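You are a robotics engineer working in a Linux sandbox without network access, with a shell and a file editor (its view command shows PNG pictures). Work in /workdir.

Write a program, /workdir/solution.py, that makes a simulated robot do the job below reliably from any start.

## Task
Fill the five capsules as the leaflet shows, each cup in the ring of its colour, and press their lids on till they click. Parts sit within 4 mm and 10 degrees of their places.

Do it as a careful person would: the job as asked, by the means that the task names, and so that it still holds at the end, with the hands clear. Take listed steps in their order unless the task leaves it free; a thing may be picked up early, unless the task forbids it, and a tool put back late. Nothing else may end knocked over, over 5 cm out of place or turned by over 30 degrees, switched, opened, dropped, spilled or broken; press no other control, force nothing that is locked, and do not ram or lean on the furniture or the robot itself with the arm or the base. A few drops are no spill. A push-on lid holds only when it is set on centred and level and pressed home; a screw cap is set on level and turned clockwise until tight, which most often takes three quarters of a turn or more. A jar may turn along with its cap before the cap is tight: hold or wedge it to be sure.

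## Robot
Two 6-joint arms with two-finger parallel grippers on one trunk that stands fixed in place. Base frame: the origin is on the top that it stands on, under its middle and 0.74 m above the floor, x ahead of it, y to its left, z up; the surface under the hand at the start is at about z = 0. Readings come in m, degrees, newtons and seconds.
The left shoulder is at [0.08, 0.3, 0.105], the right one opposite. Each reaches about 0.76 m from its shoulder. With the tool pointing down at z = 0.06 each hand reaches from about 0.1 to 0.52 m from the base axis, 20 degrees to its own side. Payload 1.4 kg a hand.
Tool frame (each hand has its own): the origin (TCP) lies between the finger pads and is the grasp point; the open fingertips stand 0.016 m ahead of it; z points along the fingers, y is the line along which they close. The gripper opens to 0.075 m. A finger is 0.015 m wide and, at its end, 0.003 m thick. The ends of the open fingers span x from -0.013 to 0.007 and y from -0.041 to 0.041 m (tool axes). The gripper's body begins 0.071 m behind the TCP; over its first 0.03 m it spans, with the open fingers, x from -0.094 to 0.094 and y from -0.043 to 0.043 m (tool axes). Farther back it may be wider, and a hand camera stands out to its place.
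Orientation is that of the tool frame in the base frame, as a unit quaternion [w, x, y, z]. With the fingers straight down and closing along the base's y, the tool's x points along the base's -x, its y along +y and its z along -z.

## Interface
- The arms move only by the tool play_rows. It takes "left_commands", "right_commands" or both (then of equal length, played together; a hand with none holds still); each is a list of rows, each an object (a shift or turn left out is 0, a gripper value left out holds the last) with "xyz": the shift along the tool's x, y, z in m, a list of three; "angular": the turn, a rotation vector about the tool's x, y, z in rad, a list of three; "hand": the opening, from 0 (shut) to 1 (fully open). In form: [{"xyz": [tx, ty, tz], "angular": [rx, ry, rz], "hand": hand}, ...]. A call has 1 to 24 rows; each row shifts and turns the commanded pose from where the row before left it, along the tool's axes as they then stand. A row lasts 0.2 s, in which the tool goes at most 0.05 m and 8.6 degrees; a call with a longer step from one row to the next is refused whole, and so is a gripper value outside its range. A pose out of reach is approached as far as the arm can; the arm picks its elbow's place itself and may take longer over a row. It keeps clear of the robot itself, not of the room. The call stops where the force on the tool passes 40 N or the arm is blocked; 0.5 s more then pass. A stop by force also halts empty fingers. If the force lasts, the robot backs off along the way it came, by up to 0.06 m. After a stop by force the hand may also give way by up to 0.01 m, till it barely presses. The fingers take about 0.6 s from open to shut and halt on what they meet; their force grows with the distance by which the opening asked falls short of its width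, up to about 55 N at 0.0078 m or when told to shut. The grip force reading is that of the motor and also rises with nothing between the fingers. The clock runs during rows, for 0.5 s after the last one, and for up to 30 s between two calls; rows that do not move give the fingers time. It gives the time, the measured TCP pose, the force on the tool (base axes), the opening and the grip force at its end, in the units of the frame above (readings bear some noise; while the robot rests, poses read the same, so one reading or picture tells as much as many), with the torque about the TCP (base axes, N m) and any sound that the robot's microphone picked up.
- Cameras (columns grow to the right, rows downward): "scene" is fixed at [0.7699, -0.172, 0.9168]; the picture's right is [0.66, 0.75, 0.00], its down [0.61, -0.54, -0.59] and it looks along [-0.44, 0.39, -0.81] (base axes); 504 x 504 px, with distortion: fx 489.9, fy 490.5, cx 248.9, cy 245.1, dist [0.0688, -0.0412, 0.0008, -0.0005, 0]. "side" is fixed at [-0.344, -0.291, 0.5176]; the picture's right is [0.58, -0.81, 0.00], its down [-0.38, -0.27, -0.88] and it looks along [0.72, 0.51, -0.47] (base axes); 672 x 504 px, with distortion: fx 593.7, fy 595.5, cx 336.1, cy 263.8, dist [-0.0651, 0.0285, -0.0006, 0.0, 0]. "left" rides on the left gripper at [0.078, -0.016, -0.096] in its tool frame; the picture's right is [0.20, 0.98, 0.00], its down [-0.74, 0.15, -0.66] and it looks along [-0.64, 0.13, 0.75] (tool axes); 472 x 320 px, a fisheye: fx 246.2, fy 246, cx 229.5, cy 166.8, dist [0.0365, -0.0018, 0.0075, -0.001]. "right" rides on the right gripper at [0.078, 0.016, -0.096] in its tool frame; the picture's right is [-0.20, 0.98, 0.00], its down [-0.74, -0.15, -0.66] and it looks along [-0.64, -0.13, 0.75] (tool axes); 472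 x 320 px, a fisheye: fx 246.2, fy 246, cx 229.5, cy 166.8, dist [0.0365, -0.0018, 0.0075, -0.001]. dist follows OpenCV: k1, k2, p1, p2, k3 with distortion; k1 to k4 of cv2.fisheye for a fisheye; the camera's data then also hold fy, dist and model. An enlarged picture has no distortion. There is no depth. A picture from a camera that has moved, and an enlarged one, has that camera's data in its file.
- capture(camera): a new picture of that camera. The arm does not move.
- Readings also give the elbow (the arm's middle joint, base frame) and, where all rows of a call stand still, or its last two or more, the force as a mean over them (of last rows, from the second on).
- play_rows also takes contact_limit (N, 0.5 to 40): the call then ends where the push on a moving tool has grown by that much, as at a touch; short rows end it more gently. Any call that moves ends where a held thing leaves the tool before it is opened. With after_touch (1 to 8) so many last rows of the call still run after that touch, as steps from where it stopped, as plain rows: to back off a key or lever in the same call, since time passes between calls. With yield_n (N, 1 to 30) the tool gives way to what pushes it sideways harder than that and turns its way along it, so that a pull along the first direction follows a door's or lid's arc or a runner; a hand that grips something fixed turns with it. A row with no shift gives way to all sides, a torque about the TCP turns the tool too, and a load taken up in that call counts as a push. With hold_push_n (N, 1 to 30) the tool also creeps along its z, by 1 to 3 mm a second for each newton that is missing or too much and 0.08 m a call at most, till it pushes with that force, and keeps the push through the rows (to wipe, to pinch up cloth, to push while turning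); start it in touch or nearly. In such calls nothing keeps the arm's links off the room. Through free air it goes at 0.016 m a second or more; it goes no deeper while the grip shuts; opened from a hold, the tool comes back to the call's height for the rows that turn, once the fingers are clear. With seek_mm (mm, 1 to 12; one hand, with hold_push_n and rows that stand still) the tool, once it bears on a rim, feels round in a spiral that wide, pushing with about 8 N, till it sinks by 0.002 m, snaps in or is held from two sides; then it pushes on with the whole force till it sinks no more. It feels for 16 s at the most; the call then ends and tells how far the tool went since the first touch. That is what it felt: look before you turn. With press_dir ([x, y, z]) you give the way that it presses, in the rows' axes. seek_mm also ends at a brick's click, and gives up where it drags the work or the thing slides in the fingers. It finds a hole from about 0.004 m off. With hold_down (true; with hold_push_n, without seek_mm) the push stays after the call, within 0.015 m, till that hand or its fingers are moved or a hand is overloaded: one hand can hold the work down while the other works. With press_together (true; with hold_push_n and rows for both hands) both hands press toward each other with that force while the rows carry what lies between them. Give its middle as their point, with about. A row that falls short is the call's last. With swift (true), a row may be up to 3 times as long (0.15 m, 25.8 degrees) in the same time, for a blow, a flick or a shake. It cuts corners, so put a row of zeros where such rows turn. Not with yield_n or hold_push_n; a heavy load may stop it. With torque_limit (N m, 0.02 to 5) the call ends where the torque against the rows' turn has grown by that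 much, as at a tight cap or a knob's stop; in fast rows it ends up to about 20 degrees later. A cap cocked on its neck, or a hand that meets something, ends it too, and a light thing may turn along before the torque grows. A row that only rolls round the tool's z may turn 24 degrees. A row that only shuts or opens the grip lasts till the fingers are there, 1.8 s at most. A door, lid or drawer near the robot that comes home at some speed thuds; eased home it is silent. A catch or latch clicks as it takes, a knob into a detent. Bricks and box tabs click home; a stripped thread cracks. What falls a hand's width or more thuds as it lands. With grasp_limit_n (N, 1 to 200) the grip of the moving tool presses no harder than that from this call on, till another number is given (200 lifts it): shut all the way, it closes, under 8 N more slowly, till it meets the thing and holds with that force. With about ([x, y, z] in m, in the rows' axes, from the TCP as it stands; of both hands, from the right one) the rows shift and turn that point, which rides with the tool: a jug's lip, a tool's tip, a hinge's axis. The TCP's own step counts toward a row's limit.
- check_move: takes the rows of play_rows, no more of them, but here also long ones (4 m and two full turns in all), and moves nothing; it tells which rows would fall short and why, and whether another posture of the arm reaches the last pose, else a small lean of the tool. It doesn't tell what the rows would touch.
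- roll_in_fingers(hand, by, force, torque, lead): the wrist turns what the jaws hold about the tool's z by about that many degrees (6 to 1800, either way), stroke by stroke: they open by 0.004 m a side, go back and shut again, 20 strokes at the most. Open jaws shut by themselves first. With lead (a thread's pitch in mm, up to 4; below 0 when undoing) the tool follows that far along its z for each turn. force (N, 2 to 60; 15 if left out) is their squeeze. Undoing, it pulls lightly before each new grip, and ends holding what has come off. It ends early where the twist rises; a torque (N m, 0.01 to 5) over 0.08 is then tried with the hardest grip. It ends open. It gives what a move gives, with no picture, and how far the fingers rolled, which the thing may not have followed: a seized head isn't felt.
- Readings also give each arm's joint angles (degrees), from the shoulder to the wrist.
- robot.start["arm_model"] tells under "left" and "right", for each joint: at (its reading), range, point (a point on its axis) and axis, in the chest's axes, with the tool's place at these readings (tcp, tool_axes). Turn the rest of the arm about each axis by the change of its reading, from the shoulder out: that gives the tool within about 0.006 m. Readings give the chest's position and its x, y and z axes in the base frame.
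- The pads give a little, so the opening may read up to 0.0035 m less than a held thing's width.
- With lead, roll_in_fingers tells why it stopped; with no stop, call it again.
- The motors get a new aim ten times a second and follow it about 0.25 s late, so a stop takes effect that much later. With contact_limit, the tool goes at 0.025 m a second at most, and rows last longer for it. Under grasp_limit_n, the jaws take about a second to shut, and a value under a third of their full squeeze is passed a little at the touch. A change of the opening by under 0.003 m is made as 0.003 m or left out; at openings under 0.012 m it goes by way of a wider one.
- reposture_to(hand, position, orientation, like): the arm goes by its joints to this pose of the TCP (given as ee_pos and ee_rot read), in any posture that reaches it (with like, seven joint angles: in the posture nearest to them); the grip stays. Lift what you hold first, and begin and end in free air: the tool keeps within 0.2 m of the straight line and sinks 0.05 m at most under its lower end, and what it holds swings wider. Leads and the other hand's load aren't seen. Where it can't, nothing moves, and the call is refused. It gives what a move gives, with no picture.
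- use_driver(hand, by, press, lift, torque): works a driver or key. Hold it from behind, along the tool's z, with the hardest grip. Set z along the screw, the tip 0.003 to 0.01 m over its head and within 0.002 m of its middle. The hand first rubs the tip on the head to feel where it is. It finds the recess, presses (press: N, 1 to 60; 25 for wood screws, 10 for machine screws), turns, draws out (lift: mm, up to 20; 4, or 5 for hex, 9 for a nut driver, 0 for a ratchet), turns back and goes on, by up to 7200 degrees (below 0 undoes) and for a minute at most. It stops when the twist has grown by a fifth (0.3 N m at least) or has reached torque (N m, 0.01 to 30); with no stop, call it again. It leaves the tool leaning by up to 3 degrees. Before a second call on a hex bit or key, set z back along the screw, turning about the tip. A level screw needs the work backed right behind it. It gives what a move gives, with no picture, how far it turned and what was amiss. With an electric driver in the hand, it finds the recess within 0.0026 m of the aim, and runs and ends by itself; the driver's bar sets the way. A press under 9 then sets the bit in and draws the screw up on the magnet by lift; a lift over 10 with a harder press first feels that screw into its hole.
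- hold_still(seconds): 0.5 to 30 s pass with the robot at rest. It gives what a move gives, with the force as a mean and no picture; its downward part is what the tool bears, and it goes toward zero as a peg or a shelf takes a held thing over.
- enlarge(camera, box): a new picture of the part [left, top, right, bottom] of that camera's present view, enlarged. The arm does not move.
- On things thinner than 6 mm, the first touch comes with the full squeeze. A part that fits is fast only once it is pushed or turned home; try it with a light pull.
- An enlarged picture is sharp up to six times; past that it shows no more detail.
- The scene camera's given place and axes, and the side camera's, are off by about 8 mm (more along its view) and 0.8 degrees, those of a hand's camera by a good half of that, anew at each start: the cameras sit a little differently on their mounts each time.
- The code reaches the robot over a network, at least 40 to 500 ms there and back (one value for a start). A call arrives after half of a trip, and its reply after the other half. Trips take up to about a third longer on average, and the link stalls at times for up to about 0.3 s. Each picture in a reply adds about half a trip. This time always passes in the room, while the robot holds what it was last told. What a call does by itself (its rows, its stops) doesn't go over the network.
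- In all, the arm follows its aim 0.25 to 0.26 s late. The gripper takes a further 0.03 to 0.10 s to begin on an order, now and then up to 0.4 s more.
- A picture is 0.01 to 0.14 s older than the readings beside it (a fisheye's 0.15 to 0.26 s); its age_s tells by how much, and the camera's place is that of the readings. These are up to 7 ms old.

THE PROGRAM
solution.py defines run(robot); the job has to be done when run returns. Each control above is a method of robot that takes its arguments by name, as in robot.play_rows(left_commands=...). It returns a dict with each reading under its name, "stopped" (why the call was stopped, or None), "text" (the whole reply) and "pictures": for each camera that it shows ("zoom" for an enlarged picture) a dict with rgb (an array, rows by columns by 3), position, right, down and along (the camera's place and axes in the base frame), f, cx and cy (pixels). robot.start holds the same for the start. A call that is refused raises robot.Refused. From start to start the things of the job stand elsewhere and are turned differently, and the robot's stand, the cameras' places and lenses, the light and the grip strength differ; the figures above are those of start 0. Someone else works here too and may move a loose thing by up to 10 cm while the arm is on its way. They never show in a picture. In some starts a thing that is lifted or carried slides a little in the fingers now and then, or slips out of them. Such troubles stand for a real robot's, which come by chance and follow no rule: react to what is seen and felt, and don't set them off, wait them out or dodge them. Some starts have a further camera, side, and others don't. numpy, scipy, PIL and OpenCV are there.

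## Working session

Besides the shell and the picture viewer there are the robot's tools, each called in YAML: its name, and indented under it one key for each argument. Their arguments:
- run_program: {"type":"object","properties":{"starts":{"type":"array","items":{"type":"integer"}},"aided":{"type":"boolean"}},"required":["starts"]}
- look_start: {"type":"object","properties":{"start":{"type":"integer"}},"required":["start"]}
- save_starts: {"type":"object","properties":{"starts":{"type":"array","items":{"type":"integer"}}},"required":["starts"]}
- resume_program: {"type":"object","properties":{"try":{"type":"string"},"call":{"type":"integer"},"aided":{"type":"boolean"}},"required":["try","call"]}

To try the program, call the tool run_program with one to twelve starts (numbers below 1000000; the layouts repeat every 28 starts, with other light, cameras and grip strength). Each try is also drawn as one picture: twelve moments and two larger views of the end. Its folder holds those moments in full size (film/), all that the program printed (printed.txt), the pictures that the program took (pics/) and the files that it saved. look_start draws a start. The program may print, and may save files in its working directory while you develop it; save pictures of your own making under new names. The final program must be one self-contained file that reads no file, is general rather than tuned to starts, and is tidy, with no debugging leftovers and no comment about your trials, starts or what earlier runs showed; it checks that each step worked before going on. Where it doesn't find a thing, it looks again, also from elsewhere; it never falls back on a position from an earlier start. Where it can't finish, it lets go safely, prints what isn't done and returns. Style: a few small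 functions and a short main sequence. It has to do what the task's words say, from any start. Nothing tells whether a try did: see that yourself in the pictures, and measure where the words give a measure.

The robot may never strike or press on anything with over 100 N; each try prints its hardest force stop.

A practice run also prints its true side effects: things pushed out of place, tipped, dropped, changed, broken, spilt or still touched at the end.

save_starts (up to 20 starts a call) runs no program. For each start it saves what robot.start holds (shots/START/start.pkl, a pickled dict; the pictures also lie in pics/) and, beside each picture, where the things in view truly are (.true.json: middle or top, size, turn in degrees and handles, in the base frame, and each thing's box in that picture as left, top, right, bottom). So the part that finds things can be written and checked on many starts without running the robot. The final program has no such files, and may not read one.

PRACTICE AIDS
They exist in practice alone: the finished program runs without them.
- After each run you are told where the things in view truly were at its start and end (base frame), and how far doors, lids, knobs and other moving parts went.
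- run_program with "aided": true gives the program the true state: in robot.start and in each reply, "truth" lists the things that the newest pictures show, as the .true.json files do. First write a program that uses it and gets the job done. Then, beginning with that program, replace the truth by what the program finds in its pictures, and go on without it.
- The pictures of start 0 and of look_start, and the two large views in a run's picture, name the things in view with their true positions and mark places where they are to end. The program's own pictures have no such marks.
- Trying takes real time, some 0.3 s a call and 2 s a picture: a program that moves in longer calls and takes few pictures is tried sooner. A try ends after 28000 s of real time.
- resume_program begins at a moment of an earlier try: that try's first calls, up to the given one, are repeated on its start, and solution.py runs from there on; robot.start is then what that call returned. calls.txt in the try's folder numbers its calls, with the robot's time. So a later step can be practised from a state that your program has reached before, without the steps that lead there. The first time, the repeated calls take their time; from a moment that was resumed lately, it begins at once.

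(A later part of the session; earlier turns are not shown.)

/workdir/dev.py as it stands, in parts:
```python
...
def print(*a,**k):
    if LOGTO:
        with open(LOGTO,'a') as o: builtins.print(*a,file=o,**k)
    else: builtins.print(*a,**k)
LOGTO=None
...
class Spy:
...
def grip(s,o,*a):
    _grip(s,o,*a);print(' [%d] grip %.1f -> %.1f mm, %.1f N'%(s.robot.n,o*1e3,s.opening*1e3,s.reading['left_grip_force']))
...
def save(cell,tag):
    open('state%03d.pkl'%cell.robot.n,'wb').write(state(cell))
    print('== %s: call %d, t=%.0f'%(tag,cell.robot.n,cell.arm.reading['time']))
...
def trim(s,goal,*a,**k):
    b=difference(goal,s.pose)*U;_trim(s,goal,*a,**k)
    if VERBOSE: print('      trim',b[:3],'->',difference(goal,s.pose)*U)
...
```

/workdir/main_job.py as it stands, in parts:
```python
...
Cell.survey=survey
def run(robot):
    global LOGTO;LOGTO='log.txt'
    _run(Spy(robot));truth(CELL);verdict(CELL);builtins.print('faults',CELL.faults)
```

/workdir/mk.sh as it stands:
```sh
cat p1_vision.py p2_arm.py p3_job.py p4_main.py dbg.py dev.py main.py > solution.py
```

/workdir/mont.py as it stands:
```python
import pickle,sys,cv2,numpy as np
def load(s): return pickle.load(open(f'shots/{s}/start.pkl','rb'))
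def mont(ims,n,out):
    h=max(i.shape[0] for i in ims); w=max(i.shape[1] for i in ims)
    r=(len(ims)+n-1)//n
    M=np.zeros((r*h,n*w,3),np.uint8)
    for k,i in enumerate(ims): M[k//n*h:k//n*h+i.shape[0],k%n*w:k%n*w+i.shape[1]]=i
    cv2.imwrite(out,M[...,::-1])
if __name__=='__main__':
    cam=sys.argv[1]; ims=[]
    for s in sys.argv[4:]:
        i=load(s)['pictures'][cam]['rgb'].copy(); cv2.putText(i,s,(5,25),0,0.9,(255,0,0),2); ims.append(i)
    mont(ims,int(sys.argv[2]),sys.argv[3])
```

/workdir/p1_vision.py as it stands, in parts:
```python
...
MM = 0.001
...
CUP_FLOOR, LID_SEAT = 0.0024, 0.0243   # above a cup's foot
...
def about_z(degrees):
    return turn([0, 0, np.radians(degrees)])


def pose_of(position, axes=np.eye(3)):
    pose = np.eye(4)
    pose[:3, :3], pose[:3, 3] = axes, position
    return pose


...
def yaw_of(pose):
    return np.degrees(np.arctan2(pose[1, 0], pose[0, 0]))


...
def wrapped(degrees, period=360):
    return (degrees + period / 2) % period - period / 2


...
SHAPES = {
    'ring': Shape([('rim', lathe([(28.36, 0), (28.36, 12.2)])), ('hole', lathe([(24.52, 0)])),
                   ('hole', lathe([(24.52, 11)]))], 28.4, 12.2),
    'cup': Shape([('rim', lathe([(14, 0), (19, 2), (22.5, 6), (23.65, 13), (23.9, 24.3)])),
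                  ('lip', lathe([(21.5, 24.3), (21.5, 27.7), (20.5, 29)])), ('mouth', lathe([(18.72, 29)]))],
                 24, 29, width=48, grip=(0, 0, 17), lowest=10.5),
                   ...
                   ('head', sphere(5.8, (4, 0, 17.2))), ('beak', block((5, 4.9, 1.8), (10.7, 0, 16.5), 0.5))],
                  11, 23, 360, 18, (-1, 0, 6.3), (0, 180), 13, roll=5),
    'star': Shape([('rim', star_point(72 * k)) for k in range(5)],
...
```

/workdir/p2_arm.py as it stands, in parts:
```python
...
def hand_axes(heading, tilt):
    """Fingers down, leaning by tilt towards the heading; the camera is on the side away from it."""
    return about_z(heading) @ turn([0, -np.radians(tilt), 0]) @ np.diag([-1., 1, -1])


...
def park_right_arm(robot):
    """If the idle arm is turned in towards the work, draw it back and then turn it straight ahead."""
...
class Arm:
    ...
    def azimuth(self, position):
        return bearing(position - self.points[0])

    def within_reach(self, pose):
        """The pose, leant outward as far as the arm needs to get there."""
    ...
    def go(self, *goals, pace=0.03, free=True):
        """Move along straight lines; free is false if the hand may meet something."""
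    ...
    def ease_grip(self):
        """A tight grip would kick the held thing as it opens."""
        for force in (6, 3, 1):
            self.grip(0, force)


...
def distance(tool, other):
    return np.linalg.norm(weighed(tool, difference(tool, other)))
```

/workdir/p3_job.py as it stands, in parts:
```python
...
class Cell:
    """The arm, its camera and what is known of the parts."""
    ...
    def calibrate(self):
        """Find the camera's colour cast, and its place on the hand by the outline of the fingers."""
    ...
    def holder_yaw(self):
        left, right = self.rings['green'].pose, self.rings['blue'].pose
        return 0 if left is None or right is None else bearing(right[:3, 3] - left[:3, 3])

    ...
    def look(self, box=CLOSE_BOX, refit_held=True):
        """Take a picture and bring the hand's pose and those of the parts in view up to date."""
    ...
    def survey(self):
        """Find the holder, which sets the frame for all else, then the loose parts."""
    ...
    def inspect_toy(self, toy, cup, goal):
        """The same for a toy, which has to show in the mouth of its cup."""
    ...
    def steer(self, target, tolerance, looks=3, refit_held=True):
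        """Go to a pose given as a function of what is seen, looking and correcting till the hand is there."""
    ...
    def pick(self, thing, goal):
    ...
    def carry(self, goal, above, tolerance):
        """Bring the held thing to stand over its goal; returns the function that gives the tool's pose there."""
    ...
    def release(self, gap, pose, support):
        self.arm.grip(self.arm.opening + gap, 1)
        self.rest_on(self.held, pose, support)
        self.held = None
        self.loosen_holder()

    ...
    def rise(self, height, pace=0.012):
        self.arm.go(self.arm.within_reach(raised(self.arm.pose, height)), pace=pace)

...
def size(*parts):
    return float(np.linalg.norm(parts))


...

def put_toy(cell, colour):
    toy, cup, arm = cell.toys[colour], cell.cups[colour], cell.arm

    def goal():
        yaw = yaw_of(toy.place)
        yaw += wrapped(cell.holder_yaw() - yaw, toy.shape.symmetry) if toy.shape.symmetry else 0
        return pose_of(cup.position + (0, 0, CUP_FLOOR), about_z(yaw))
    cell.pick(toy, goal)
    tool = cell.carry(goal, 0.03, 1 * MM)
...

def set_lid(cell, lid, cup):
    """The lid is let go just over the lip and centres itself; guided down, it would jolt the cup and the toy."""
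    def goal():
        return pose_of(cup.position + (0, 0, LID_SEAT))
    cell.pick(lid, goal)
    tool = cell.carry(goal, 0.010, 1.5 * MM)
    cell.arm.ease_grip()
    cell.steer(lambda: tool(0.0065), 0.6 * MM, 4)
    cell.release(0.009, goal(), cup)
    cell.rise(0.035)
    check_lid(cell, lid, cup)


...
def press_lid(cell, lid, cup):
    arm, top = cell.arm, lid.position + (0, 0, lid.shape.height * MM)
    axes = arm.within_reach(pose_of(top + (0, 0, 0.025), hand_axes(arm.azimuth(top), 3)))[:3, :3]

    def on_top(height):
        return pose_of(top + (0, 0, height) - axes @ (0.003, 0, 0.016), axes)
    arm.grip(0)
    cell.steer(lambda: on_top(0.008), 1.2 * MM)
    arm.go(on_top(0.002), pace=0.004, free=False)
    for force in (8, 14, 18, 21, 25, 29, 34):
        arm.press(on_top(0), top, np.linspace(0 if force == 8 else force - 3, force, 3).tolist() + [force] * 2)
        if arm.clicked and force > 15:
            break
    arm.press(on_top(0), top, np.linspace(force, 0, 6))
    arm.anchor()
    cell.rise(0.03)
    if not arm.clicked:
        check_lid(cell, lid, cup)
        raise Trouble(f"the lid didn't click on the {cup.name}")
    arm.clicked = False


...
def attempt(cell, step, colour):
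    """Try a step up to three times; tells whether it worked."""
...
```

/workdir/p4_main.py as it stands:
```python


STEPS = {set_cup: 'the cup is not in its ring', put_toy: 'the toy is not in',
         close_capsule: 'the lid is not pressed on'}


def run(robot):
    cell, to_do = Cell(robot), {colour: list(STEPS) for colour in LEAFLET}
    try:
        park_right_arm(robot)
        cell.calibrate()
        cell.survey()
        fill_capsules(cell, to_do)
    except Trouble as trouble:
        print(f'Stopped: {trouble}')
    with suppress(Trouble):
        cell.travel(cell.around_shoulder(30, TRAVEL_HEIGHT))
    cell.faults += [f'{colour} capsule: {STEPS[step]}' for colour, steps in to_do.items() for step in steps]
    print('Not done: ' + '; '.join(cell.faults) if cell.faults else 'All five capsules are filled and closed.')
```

View /workdir/v/a.png

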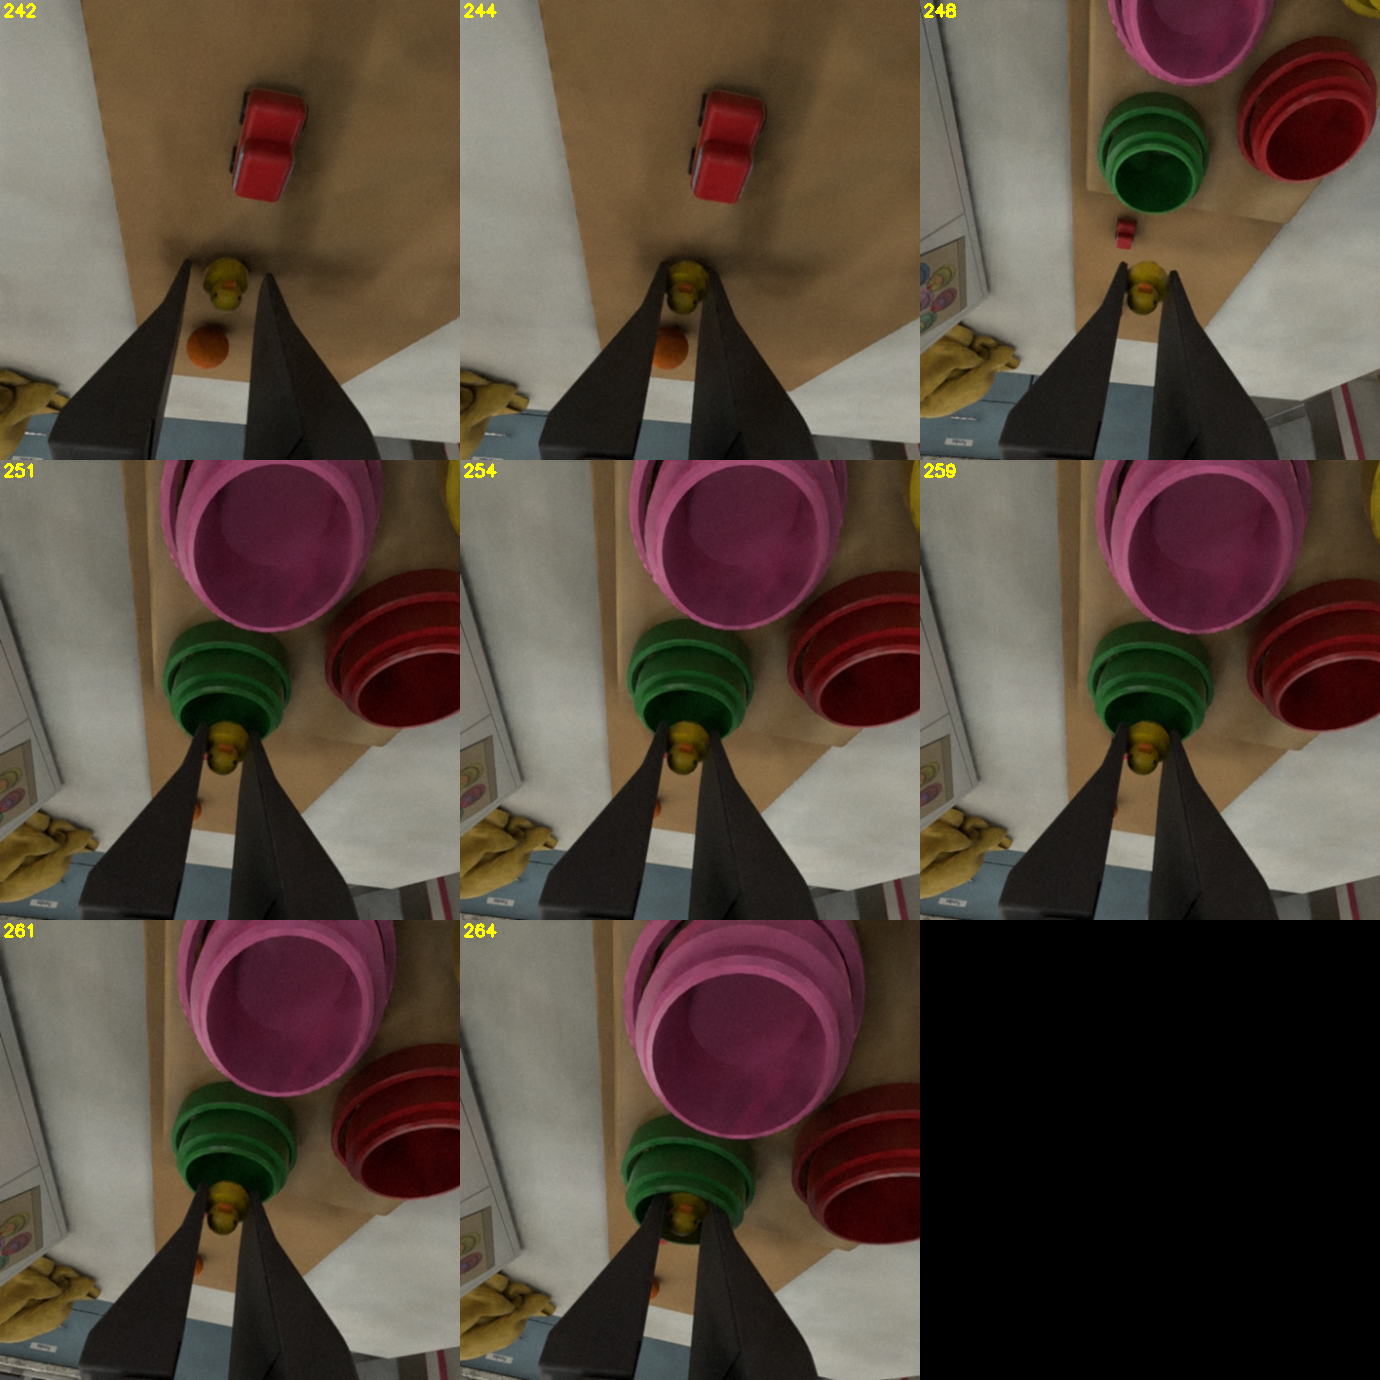

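```bash
cd /workdir && cat > dz.py <<'EOF'
import sys,cv2,glob,os,json,numpy as np
from mont import mont
ims=[]
for s in sys.argv[1:]:
    run='043_start'+s
    fs=sorted(glob.glob(f'runs/{run}/pics/*_zoom.png'));J=[json.load(open(f[:-3]+'json')) for f in fs]
    N=[int(os.path.basename(f)[:3]) for f in fs]
    c=[l.split() for l in open(f'runs/{run}/calls.txt')];e=[int(x[0]) for x in c if x[3]=='enlarge']
    k=[k for k in range(1,len(e)) if e[k]>150 and e[k]-e[k-1] in(10,11) and all(x[3]=='play_rows' for x in c[e[k-1]:e[k]-1])][2]
    p=max(j for j in range(k) if c[e[j]][3]=='reposture_to')
    for j,box in((p-1,(150,200,310,360)),(p,(150,200,310,360)),(k-2,(150,200,310,360)),(k-1,(150,200,310,360)),(k,(140,20,320,200))):
        I=cv2.imread(fs[j])[...,::-1];C=cv2.resize(I[box[1]:box[3],box[0]:box[2]],(270,270),interpolation=cv2.INTER_CUBIC);C=np.uint8(255*(C/255)**.65).copy()
        cv2.putText(C,'%s:%d'%(s,N[j]),(3,16),0,.55,(255,255,0),2);ims.append(C)
mont(ims,5,'v/a.png')
EOF
python dz.py 66 64 55 57
```

```text
(no output)
```

View /workdir/v/a.png

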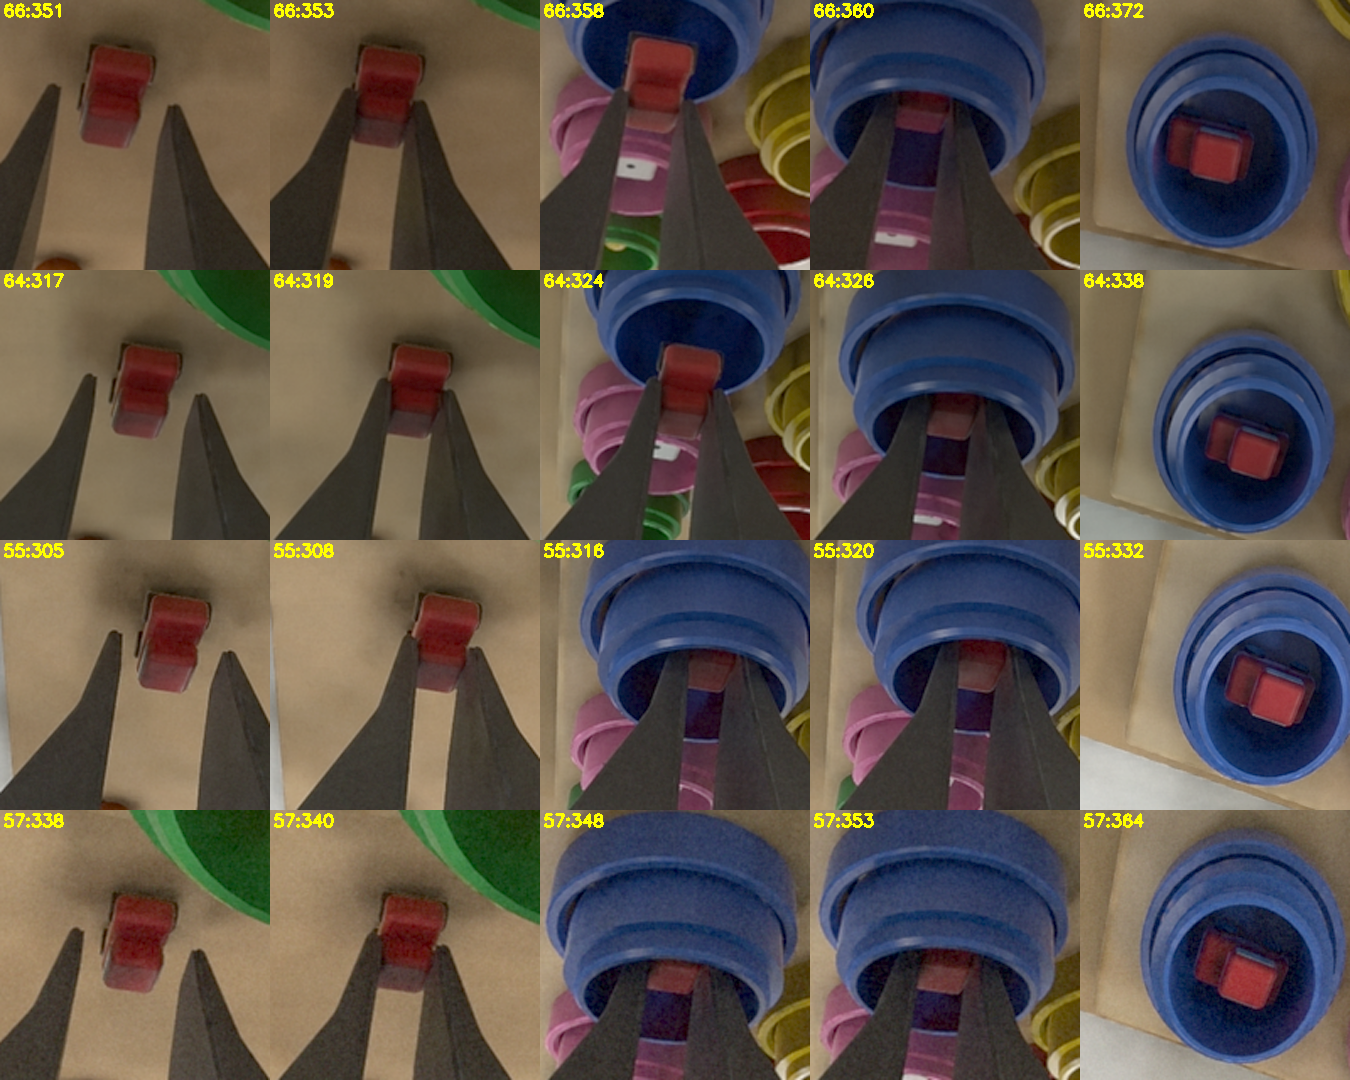

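```bash
cd /workdir && cp p1_vision.py old/p1_h.py && cp p3_job.py old/p3_h.py && python - <<'EOF'
def sub(f,a,b):
    s=open(f).read(); assert s.count(a)==1,(f,a,s.count(a)); open(f,'w').write(s.replace(a,b))
f='p1_vision.py'
sub(f,"11, 23, 360, 18, (-1, 0, 6.3), (0, 180), 13, roll=5),","11, 23, 360, 11.6, (0.8, 0, 14), (0, 180), -1, force=4, roll=2),")
f='p3_job.py'
s=open(f).read()
a=s.index('def put_toy(');b=s.index('def set_lid(')
s=s[:a]+'''def place_in(cell, toy, cup):
    """Where a toy belongs: in the middle of its cup, lined up with the holder."""
    yaw = yaw_of(toy.place)
    yaw += wrapped(cell.holder_yaw() - yaw, toy.shape.symmetry) if toy.shape.symmetry else 0
    return pose_of(cup.position + (0, 0, CUP_FLOOR), about_z(yaw))


def lower_toy(cell, toy, cup):
    arm, goal = cell.arm, lambda: place_in(cell, toy, cup)
    cell.pick(toy, goal)
    tool = cell.carry(goal, 0.03, 1 * MM)
    hover = max(toy.shape.drop, 4) * MM
    arm.go(tool(hover), pace=0.004, free=False)
    cell.look(refit_held=False)
    if distance(tool(hover), arm.pose) > 1.1 * MM:
        cell.steer(lambda: tool(hover), 0.8 * MM, refit_held=False)
    if toy.shape.drop < 0:
        arm.trim(tool(toy.shape.drop * MM), free=False)
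    arm.ease_grip()
    if not toy.shape.symmetry:      # a ball rolls off at the least push, so the fingers only slacken at first
        arm.grip(arm.opening + 0.0006, 1)
    cell.release(0.0032, goal(), cup)
    toy.settled = True
    cell.rise(0.010, 0.004)
    for change in (-0.004, 0.004):  # frees the cup, should it hang on the opened fingers
        arm.grip(arm.opening + change, 1)
    cell.rise(0.025)


def roll_ball(cell, ball, cup, offset, start=None):
    """Bear lightly on the ball with the shut fingertips and draw them over the middle; it follows half as far."""
    arm, axes = cell.arm, upright_hand(cell.arm, cup.position + (0, 0, 0.05))
    start = offset if start is None else start

    def tips(share, height):
        top = place_in(cell, ball, cup)[:3, 3] + (0, 0, ball.shape.height * MM + height) + start + (share - 1) * offset
        return pose_of(top - axes @ (0.001, 0, 0.016), axes)
    arm.grip(0)
    cell.steer(lambda: tips(1.3, 0.008), 1 * MM)
    arm.go(tips(1.3, -0.0025), tips(-0.7, -0.0025), tips(-0.7, 0.008), pace=0.002, free=False)
    cell.rise(0.02)


def upright_hand(arm, position):
    return arm.within_reach(pose_of(position, hand_axes(arm.azimuth(position), 3)))[:3, :3]


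def put_toy(cell, colour):
    toy, cup = cell.toys[colour], cell.cups[colour]
    if not toy.settled:
        lower_toy(cell, toy, cup)
    for may_roll in (True, True, True, False):
        x, y, _, _, _, turned = cell.inspect_toy(toy, cup, place_in(cell, toy, cup))
        if not (may_roll and toy.shape is SHAPES['ball'] and 2.5 < size(x, y) < 10):
            break
        roll_ball(cell, toy, cup, np.array([x, y, 0]) * MM)
    if size(x, y) > 4 or abs(turned) > 10 and toy.shape.symmetry:
        cell.faults.append(f"the {toy.name} is in its cup, but doesn't sit in the middle or is turned")


'''+s[b:]
open(f,'w').write(s)
sub(f,"    axes = arm.within_reach(pose_of(top + (0, 0, 0.025), hand_axes(arm.azimuth(top), 3)))[:3, :3]\n","    axes = upright_hand(arm, top + (0, 0, 0.025))\n")
EOF
cat > main.py <<'EOF'
def tr(cell,*w):
    T=cell.robot.truth;T=T['things'] if isinstance(T,dict) else T
    return next((np.r_[np.array(x['centre'])*1e3,x['yaw'],x['tilt']] for x in T if all(q in x['name'] for q in w)),np.full(5,np.nan))
def run(robot):
    global LOGTO;LOGTO='log.txt'
    R=Spy(robot);cell=Cell(R);park_right_arm(R);cell.calibrate();cell.survey()
    rng=np.random.default_rng(int(abs(robot.start['left_ee_pos'][0])*1e4))
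    for c in('green','yellow'): attempt(cell,set_cup,c)
    attempt(cell,put_toy,'green');save(cell,'duck');R.capture(camera='scene')
    builtins.print('duck',(tr(cell,'duck')-np.r_[tr(cell,'green','cup')[:3],-135,0]).round().tolist())
    attempt(cell,put_toy,'yellow');save(cell,'ball')
    ball,cup=cell.toys['yellow'],cell.cups['yellow'];out=[]
    def ins():
        e=cell.inspect_toy(ball,cup,place_in(cell,ball,cup));t=(tr(cell,'ball')-tr(cell,'yellow','cup'))[:2]
        print('BALL est',e[:2],'true',t,'cup',tr(cell,'yellow','cup'));out.append('%.0f/%.0f'%(np.hypot(*e[:2]),np.hypot(*t)));return np.r_[e[:2],0]*MM
    try:
        o=ins()
        for k in range(3):
            a=rng.uniform(0,6.3);want=np.array([np.cos(a),np.sin(a),0])*.0065
            print('AWAY',want*1e3);out.append('away');roll_ball(cell,ball,cup,o-want,o);o=ins()
            for j in range(2):
                if 2.5<np.linalg.norm(o)*1e3<10: print('BACK');roll_ball(cell,ball,cup,o);o=ins()
    except Trouble as t: out.append(str(t))
    builtins.print(' '.join(out),cell.faults)
EOF
sed -n 1,3p main_job.py; python - <<'EOF'
s=open('/workdir/main_job.py').read()
pre=s[:s.index('def run(robot)')]
m=open('/workdir/main.py').read()
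open('/workdir/main.py','w').write(pre+m)
EOF
sh mk.sh && python -c "import solution"
```

```text
_run=run;_attempt=attempt;_survey=Cell.survey
def attempt(cell,step,c):
    ok=_attempt(cell,step,c);truth(cell);save(cell,'%s %s %s'%(step.__name__,c,ok));return ok
```

run_program:
  starts: [54,56,60,61,62,65,66,52]
  aided: true

```text
start 54: the program ran to its end; ended at 453 s after 265 calls; force stops 0; side effects: none; picture: runs/045_start54/film.png
truly, at the start (base frame, m): capsule holder middle [0.368, 0.141, 0.024], turned -135.0 degrees; green capsule cup middle [0.54, 0.367, 0.021], turned -135.0 degrees; toy duck middle [0.549, 0.269, 0.017], turned -135.0 degrees; pink capsule cup middle [0.637, 0.357, 0.021], turned -135.0 degrees; toy die middle [0.284, 0.004, 0.015], turned -135.0 degrees; blue capsule cup middle [0.583, 0.411, 0.021], turned -135.0 degrees; toy car middle [0.506, 0.226, 0.014], turned -135.0 degrees; red capsule cup middle [0.452, 0.279, 0.021], turned -135.0 degrees; star eraser middle [0.241, -0.041, 0.014], turned -135.0 degrees; yellow capsule cup middle [0.496, 0.323, 0.021], turned -135.0 degrees; bouncy ball middle [0.593, 0.313, 0.017], turned -135.0 degrees; clear capsule lid middle [0.152, -0.128, 0.019], turned -135.0 degrees; clear capsule lid middle [0.23, 0.057, 0.019], turned -135.0 degrees; clear capsule lid middle [0.186, 0.013, 0.019], turned -135.0 degrees; clear capsule lid middle [0.142, -0.03, 0.019], turned -135.0 degrees; clear capsule lid middle [0.098, -0.074, 0.019], turned -135.0 degrees
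truly, at the end (base frame, m): capsule holder middle [0.368, 0.141, 0.024], turned -135.0 degrees; green capsule cup middle [0.438, 0.167, 0.043], turned -152.0 degrees; toy duck middle [0.44, 0.168, 0.042], turned -133.0 degrees; pink capsule cup middle [0.637, 0.357, 0.021], turned -135.0 degrees; toy die middle [0.284, 0.004, 0.015], turned -135.0 degrees; blue capsule cup middle [0.583, 0.411, 0.021], turned -135.0 degrees; toy car middle [0.506, 0.226, 0.014], turned -135.0 degrees; red capsule cup middle [0.452, 0.279, 0.021], turned -135.0 degrees; star eraser middle [0.241, -0.041, 0.014], turned -135.0 degrees; yellow capsule cup middle [0.321, 0.139, 0.043], turned -171.0 degrees; bouncy ball middle [0.321, 0.139, 0.042], turned -170.0 degrees; clear capsule lid middle [0.152, -0.128, 0.019], turned -135.0 degrees; clear capsule lid middle [0.23, 0.057, 0.019], turned -135.0 degrees; clear capsule lid middle [0.186, 0.013, 0.019], turned -135.0 degrees; clear capsule lid middle [0.142, -0.03, 0.019], turned -135.0 degrees; clear capsule lid middle [0.098, -0.074, 0.019], turned -135.0 degrees
duck [2.0, 1.0, -1.0, 2.0, 0.0]
0/0 away 6/6 0/0 away 6/7 0/0 away 6/7 0/0 []

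start 56: the program ran to its end; ended at 356 s after 238 calls; force stops 0; side effects: none; picture: runs/045_start56/film.png
truly, at the start (base frame, m): capsule holder middle [0.368, 0.142, 0.024], turned -135.0 degrees; green capsule cup middle [0.54, 0.367, 0.021], turned -135.0 degrees; toy duck middle [0.55, 0.27, 0.017], turned -135.0 degrees; pink capsule cup middle [0.638, 0.357, 0.021], turned -135.0 degrees; toy die middle [0.284, 0.004, 0.015], turned -135.0 degrees; blue capsule cup middle [0.584, 0.411, 0.021], turned -135.0 degrees; toy car middle [0.506, 0.226, 0.014], turned -135.0 degrees; red capsule cup middle [0.452, 0.28, 0.021], turned -135.0 degrees; star eraser middle [0.241, -0.041, 0.014], turned -135.0 degrees; yellow capsule cup middle [0.496, 0.323, 0.021], turned -135.0 degrees; bouncy ball middle [0.594, 0.313, 0.017], turned -135.0 degrees; clear capsule lid middle [0.152, -0.128, 0.019], turned -135.0 degrees; clear capsule lid middle [0.23, 0.058, 0.019], turned -135.0 degrees; clear capsule lid middle [0.186, 0.014, 0.019], turned -135.0 degrees; clear capsule lid middle [0.142, -0.03, 0.019], turned -135.0 degrees; clear capsule lid middle [0.098, -0.074, 0.019], turned -135.0 degrees
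truly, at the end (base frame, m): capsule holder middle [0.368, 0.142, 0.024], turned -135.0 degrees; green capsule cup middle [0.438, 0.168, 0.043], turned -168.0 degrees; toy duck middle [0.439, 0.172, 0.042], turned -113.0 degrees; pink capsule cup middle [0.638, 0.357, 0.021], turned -135.0 degrees; toy die middle [0.284, 0.004, 0.015], turned -135.0 degrees; blue capsule cup middle [0.584, 0.411, 0.021], turned -135.0 degrees; toy car middle [0.506, 0.226, 0.014], turned -135.0 degrees; red capsule cup middle [0.452, 0.28, 0.021], turned -135.0 degrees; star eraser middle [0.241, -0.041, 0.014], turned -135.0 degrees; yellow capsule cup middle [0.321, 0.139, 0.043], turned -166.0 degrees; bouncy ball middle [0.32, 0.139, 0.042], turned -171.0 degrees; clear capsule lid middle [0.152, -0.128, 0.019], turned -135.0 degrees; clear capsule lid middle [0.23, 0.058, 0.019], turned -135.0 degrees; clear capsule lid middle [0.186, 0.014, 0.019], turned -135.0 degrees; clear capsule lid middle [0.142, -0.03, 0.019], turned -135.0 degrees; clear capsule lid middle [0.098, -0.074, 0.019], turned -135.0 degrees
duck [1.0, 4.0, 0.0, 22.0, 0.0]
1/0 away 6/6 1/0 away 1/1 away 1/1 ["the duck is in its cup, but doesn't sit in the middle or is turned"]

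start 60: the program ran to its end; ended at 474 s after 257 calls; force stops 0; side effects: none; picture: runs/045_start60/film.png
truly, at the start (base frame, m): capsule holder middle [0.368, 0.141, 0.024], turned -135.0 degrees; green capsule cup middle [0.54, 0.367, 0.021], turned -135.0 degrees; toy duck middle [0.549, 0.269, 0.017], turned -135.0 degrees; pink capsule cup middle [0.637, 0.357, 0.021], turned -135.0 degrees; toy die middle [0.284, 0.004, 0.015], turned -135.0 degrees; blue capsule cup middle [0.583, 0.411, 0.021], turned -135.0 degrees; toy car middle [0.506, 0.226, 0.014], turned -135.0 degrees; red capsule cup middle [0.452, 0.279, 0.021], turned -135.0 degrees; star eraser middle [0.241, -0.041, 0.014], turned -135.0 degrees; yellow capsule cup middle [0.496, 0.323, 0.021], turned -135.0 degrees; bouncy ball middle [0.593, 0.313, 0.017], turned -135.0 degrees; clear capsule lid middle [0.152, -0.128, 0.019], turned -135.0 degrees; clear capsule lid middle [0.23, 0.057, 0.019], turned -135.0 degrees; clear capsule lid middle [0.186, 0.013, 0.019], turned -135.0 degrees; clear capsule lid middle [0.142, -0.03, 0.019], turned -135.0 degrees; clear capsule lid middle [0.098, -0.074, 0.019], turned -135.0 degrees
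truly, at the end (base frame, m): capsule holder middle [0.368, 0.141, 0.024], turned -135.0 degrees; green capsule cup middle [0.438, 0.168, 0.043], turned -157.0 degrees; toy duck middle [0.438, 0.167, 0.042], turned -128.0 degrees; pink capsule cup middle [0.637, 0.357, 0.021], turned -135.0 degrees; toy die middle [0.284, 0.004, 0.015], turned -135.0 degrees; blue capsule cup middle [0.583, 0.411, 0.021], turned -135.0 degrees; toy car middle [0.506, 0.226, 0.014], turned -135.0 degrees; red capsule cup middle [0.452, 0.279, 0.021], turned -135.0 degrees; star eraser middle [0.241, -0.041, 0.014], turned -135.0 degrees; yellow capsule cup middle [0.321, 0.14, 0.043], turned -168.0 degrees; bouncy ball middle [0.32, 0.138, 0.042], turned -165.0 degrees; clear capsule lid middle [0.152, -0.128, 0.019], turned -135.0 degrees; clear capsule lid middle [0.23, 0.057, 0.019], turned -135.0 degrees; clear capsule lid middle [0.186, 0.013, 0.019], turned -135.0 degrees; clear capsule lid middle [0.142, -0.03, 0.019], turned -135.0 degrees; clear capsule lid middle [0.098, -0.074, 0.019], turned -135.0 degrees
duck [0.0, -1.0, -1.0, 7.0, 0.0]
2/2 away 2/3 away 6/7 2/2 away 2/2 []

start 61: the program ran to its end; ended at 370 s after 236 calls; force stops 0; side effects: none; picture: runs/045_start61/film.png
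truly, at the start (base frame, m): capsule holder middle [0.368, 0.141, 0.024], turned -135.0 degrees; green capsule cup middle [0.54, 0.367, 0.021], turned -135.0 degrees; toy duck middle [0.549, 0.269, 0.017], turned -135.0 degrees; pink capsule cup middle [0.637, 0.357, 0.021], turned -135.0 degrees; toy die middle [0.284, 0.004, 0.015], turned -135.0 degrees; blue capsule cup middle [0.583, 0.411, 0.021], turned -135.0 degrees; toy car middle [0.506, 0.226, 0.014], turned -135.0 degrees; red capsule cup middle [0.452, 0.279, 0.021], turned -135.0 degrees; star eraser middle [0.241, -0.041, 0.014], turned -135.0 degrees; yellow capsule cup middle [0.496, 0.323, 0.021], turned -135.0 degrees; bouncy ball middle [0.593, 0.313, 0.017], turned -135.0 degrees; clear capsule lid middle [0.152, -0.128, 0.019], turned -135.0 degrees; clear capsule lid middle [0.23, 0.057, 0.019], turned -135.0 degrees; clear capsule lid middle [0.186, 0.013, 0.019], turned -135.0 degrees; clear capsule lid middle [0.142, -0.03, 0.019], turned -135.0 degrees; clear capsule lid middle [0.098, -0.074, 0.019], turned -135.0 degrees
truly, at the end (base frame, m): capsule holder middle [0.368, 0.141, 0.024], turned -135.0 degrees; green capsule cup middle [0.438, 0.167, 0.043], turned -170.0 degrees; toy duck middle [0.438, 0.167, 0.042], turned -140.0 degrees; pink capsule cup middle [0.637, 0.357, 0.021], turned -135.0 degrees; toy die middle [0.284, 0.004, 0.015], turned -135.0 degrees; blue capsule cup middle [0.583, 0.411, 0.021], turned -135.0 degrees; toy car middle [0.506, 0.226, 0.014], turned -135.0 degrees; red capsule cup middle [0.452, 0.279, 0.021], turned -135.0 degrees; star eraser middle [0.241, -0.041, 0.014], turned -135.0 degrees; yellow capsule cup middle [0.321, 0.139, 0.043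], turned -165.0 degrees; bouncy ball middle [0.321, 0.139, 0.042], turned -165.0 degrees; clear capsule lid middle [0.152, -0.128, 0.019], turned -135.0 degrees; clear capsule lid middle [0.23, 0.057, 0.019], turned -135.0 degrees; clear capsule lid middle [0.186, 0.013, 0.019], turned -135.0 degrees; clear capsule lid middle [0.142, -0.03, 0.019], turned -135.0 degrees; clear capsule lid middle [0.098, -0.074, 0.019], turned -135.0 degrees
duck [0.0, 0.0, 0.0, -5.0, 0.0]
0/0 away 5/6 1/0 away 7/7 1/0 away 5/7 1/0 []

start 62: the program ran to its end; ended at 370 s after 239 calls; force stops 0; side effects: none; picture: runs/045_start62/film.png
truly, at the start (base frame, m): capsule holder middle [0.368, 0.141, 0.024], turned -135.0 degrees; green capsule cup middle [0.54, 0.367, 0.021], turned -135.0 degrees; toy duck middle [0.549, 0.269, 0.017], turned -135.0 degrees; pink capsule cup middle [0.637, 0.357, 0.021], turned -135.0 degrees; toy die middle [0.284, 0.004, 0.015], turned -135.0 degrees; blue capsule cup middle [0.583, 0.411, 0.021], turned -135.0 degrees; toy car middle [0.506, 0.226, 0.014], turned -135.0 degrees; red capsule cup middle [0.452, 0.279, 0.021], turned -135.0 degrees; star eraser middle [0.241, -0.041, 0.014], turned -135.0 degrees; yellow capsule cup middle [0.496, 0.323, 0.021], turned -135.0 degrees; bouncy ball middle [0.593, 0.313, 0.017], turned -135.0 degrees; clear capsule lid middle [0.152, -0.128, 0.019], turned -135.0 degrees; clear capsule lid middle [0.23, 0.057, 0.019], turned -135.0 degrees; clear capsule lid middle [0.186, 0.013, 0.019], turned -135.0 degrees; clear capsule lid middle [0.142, -0.03, 0.019], turned -135.0 degrees; clear capsule lid middle [0.098, -0.074, 0.019], turned -135.0 degrees
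truly, at the end (base frame, m): capsule holder middle [0.368, 0.141, 0.024], turned -135.0 degrees; green capsule cup middle [0.437, 0.166, 0.043], turned -158.0 degrees; toy duck middle [0.439, 0.166, 0.042], turned -135.0 degrees; pink capsule cup middle [0.637, 0.357, 0.021], turned -135.0 degrees; toy die middle [0.284, 0.004, 0.015], turned -135.0 degrees; blue capsule cup middle [0.583, 0.411, 0.021], turned -135.0 degrees; toy car middle [0.506, 0.226, 0.014], turned -135.0 degrees; red capsule cup middle [0.452, 0.279, 0.021], turned -135.0 degrees; star eraser middle [0.241, -0.041, 0.014], turned -135.0 degrees; yellow capsule cup middle [0.322, 0.14, 0.043], turned -165.0 degrees; bouncy ball middle [0.322, 0.139, 0.042], turned -174.0 degrees; clear capsule lid middle [0.152, -0.128, 0.019], turned -135.0 degrees; clear capsule lid middle [0.23, 0.057, 0.019], turned -135.0 degrees; clear capsule lid middle [0.186, 0.013, 0.019], turned -135.0 degrees; clear capsule lid middle [0.142, -0.03, 0.019], turned -135.0 degrees; clear capsule lid middle [0.098, -0.074, 0.019], turned -135.0 degrees
duck [2.0, 0.0, -1.0, 0.0, 0.0]
1/1 away 6/7 0/0 away 1/0 away 6/6 0/1 []

start 65: the program ran to its end; ended at 394 s after 237 calls; force stops 0; side effects: none; picture: runs/045_start65/film.png
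truly, at the start (base frame, m): capsule holder middle [0.368, 0.141, 0.024], turned -135.0 degrees; green capsule cup middle [0.54, 0.367, 0.021], turned -135.0 degrees; toy duck middle [0.549, 0.269, 0.017], turned -135.0 degrees; pink capsule cup middle [0.637, 0.357, 0.021], turned -135.0 degrees; toy die middle [0.284, 0.004, 0.015], turned -135.0 degrees; blue capsule cup middle [0.583, 0.411, 0.021], turned -135.0 degrees; toy car middle [0.506, 0.226, 0.014], turned -135.0 degrees; red capsule cup middle [0.452, 0.279, 0.021], turned -135.0 degrees; star eraser middle [0.241, -0.041, 0.014], turned -135.0 degrees; yellow capsule cup middle [0.496, 0.323, 0.021], turned -135.0 degrees; bouncy ball middle [0.593, 0.313, 0.017], turned -135.0 degrees; clear capsule lid middle [0.152, -0.128, 0.019], turned -135.0 degrees; clear capsule lid middle [0.23, 0.057, 0.019], turned -135.0 degrees; clear capsule lid middle [0.186, 0.013, 0.019], turned -135.0 degrees; clear capsule lid middle [0.142, -0.03, 0.019], turned -135.0 degrees; clear capsule lid middle [0.098, -0.074, 0.019], turned -135.0 degrees
truly, at the end (base frame, m): capsule holder middle [0.368, 0.141, 0.024], turned -135.0 degrees; green capsule cup middle [0.437, 0.168, 0.043], turned -167.0 degrees; toy duck middle [0.438, 0.169, 0.042], turned -129.0 degrees; pink capsule cup middle [0.637, 0.357, 0.021], turned -135.0 degrees; toy die middle [0.284, 0.004, 0.015], turned -135.0 degrees; blue capsule cup middle [0.583, 0.411, 0.021], turned -135.0 degrees; toy car middle [0.506, 0.226, 0.014], turned -135.0 degrees; red capsule cup middle [0.452, 0.279, 0.021], turned -135.0 degrees; star eraser middle [0.241, -0.041, 0.014], turned -135.0 degrees; yellow capsule cup middle [0.322, 0.138, 0.043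], turned -170.0 degrees; bouncy ball middle [0.32, 0.139, 0.042], turned -170.0 degrees; clear capsule lid middle [0.152, -0.128, 0.019], turned -135.0 degrees; clear capsule lid middle [0.23, 0.057, 0.019], turned -135.0 degrees; clear capsule lid middle [0.186, 0.013, 0.019], turned -135.0 degrees; clear capsule lid middle [0.142, -0.03, 0.019], turned -135.0 degrees; clear capsule lid middle [0.098, -0.074, 0.019], turned -135.0 degrees
duck [1.0, 1.0, -1.0, 6.0, 0.0]
2/3 away 6/7 2/3 away 6/8 2/2 away 2/2 []

start 66: the program ran to its end; ended at 422 s after 274 calls; force stops 0; side effects: none; picture: runs/045_start66/film.png
truly, at the start (base frame, m): capsule holder middle [0.368, 0.141, 0.024], turned -135.0 degrees; green capsule cup middle [0.54, 0.367, 0.021], turned -135.0 degrees; toy duck middle [0.549, 0.269, 0.017], turned -135.0 degrees; pink capsule cup middle [0.637, 0.357, 0.021], turned -135.0 degrees; toy die middle [0.284, 0.004, 0.015], turned -135.0 degrees; blue capsule cup middle [0.583, 0.411, 0.021], turned -135.0 degrees; toy car middle [0.506, 0.226, 0.014], turned -135.0 degrees; red capsule cup middle [0.452, 0.279, 0.021], turned -135.0 degrees; star eraser middle [0.241, -0.041, 0.014], turned -135.0 degrees; yellow capsule cup middle [0.496, 0.323, 0.021], turned -135.0 degrees; bouncy ball middle [0.593, 0.313, 0.017], turned -135.0 degrees; clear capsule lid middle [0.152, -0.128, 0.019], turned -135.0 degrees; clear capsule lid middle [0.23, 0.057, 0.019], turned -135.0 degrees; clear capsule lid middle [0.186, 0.013, 0.019], turned -135.0 degrees; clear capsule lid middle [0.142, -0.03, 0.019], turned -135.0 degrees; clear capsule lid middle [0.098, -0.074, 0.019], turned -135.0 degrees
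truly, at the end (base frame, m): capsule holder middle [0.368, 0.141, 0.024], turned -135.0 degrees; green capsule cup middle [0.437, 0.167, 0.043], turned -158.0 degrees; toy duck middle [0.438, 0.168, 0.042], turned -136.0 degrees; pink capsule cup middle [0.637, 0.357, 0.021], turned -135.0 degrees; toy die middle [0.284, 0.004, 0.015], turned -135.0 degrees; blue capsule cup middle [0.583, 0.411, 0.021], turned -135.0 degrees; toy car middle [0.506, 0.226, 0.014], turned -135.0 degrees; red capsule cup middle [0.452, 0.279, 0.021], turned -135.0 degrees; star eraser middle [0.241, -0.041, 0.014], turned -135.0 degrees; yellow capsule cup middle [0.321, 0.139, 0.043], turned -170.0 degrees; bouncy ball middle [0.321, 0.138, 0.042], turned -174.0 degrees; clear capsule lid middle [0.152, -0.128, 0.019], turned -135.0 degrees; clear capsule lid middle [0.23, 0.057, 0.019], turned -135.0 degrees; clear capsule lid middle [0.186, 0.013, 0.019], turned -135.0 degrees; clear capsule lid middle [0.142, -0.03, 0.019], turned -135.0 degrees; clear capsule lid middle [0.098, -0.074, 0.019], turned -135.0 degrees
duck [1.0, 1.0, -1.0, -1.0, 0.0]
0/0 away 6/7 0/0 away 6/7 1/1 away 1/1 []

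start 52: the program ran to its end; ended at 493 s after 257 calls; force stops 0; side effects: none; picture: runs/045_start52/film.png
truly, at the start (base frame, m): capsule holder middle [0.368, 0.141, 0.024], turned -135.0 degrees; green capsule cup middle [0.54, 0.367, 0.021], turned -135.0 degrees; toy duck middle [0.549, 0.269, 0.017], turned -135.0 degrees; pink capsule cup middle [0.637, 0.357, 0.021], turned -135.0 degrees; toy die middle [0.284, 0.004, 0.015], turned -135.0 degrees; blue capsule cup middle [0.583, 0.411, 0.021], turned -135.0 degrees; toy car middle [0.506, 0.226, 0.014], turned -135.0 degrees; red capsule cup middle [0.452, 0.279, 0.021], turned -135.0 degrees; star eraser middle [0.241, -0.041, 0.014], turned -135.0 degrees; yellow capsule cup middle [0.496, 0.323, 0.021], turned -135.0 degrees; bouncy ball middle [0.593, 0.313, 0.017], turned -135.0 degrees; clear capsule lid middle [0.152, -0.128, 0.019], turned -135.0 degrees; clear capsule lid middle [0.23, 0.057, 0.019], turned -135.0 degrees; clear capsule lid middle [0.186, 0.013, 0.019], turned -135.0 degrees; clear capsule lid middle [0.142, -0.03, 0.019], turned -135.0 degrees; clear capsule lid middle [0.098, -0.074, 0.019], turned -135.0 degrees
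truly, at the end (base frame, m): capsule holder middle [0.368, 0.141, 0.024], turned -135.0 degrees; green capsule cup middle [0.437, 0.167, 0.043], turned -166.0 degrees; toy duck middle [0.438, 0.167, 0.042], turned -138.0 degrees; pink capsule cup middle [0.637, 0.357, 0.021], turned -135.0 degrees; toy die middle [0.284, 0.004, 0.015], turned -135.0 degrees; blue capsule cup middle [0.583, 0.411, 0.021], turned -135.0 degrees; toy car middle [0.506, 0.226, 0.014], turned -135.0 degrees; red capsule cup middle [0.452, 0.279, 0.021], turned -135.0 degrees; star eraser middle [0.241, -0.041, 0.014], turned -135.0 degrees; yellow capsule cup middle [0.322, 0.14, 0.043], turned -165.0 degrees; bouncy ball middle [0.321, 0.14, 0.042], turned -162.0 degrees; clear capsule lid middle [0.152, -0.128, 0.019], turned -135.0 degrees; clear capsule lid middle [0.23, 0.057, 0.019], turned -135.0 degrees; clear capsule lid middle [0.186, 0.013, 0.019], turned -135.0 degrees; clear capsule lid middle [0.142, -0.03, 0.019], turned -135.0 degrees; clear capsule lid middle [0.098, -0.074, 0.019], turned -135.0 degrees
duck [1.0, 0.0, -1.0, -3.0, 0.0]
1/1 away 6/6 1/1 away 6/7 1/1 away 6/7 1/1 []
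```

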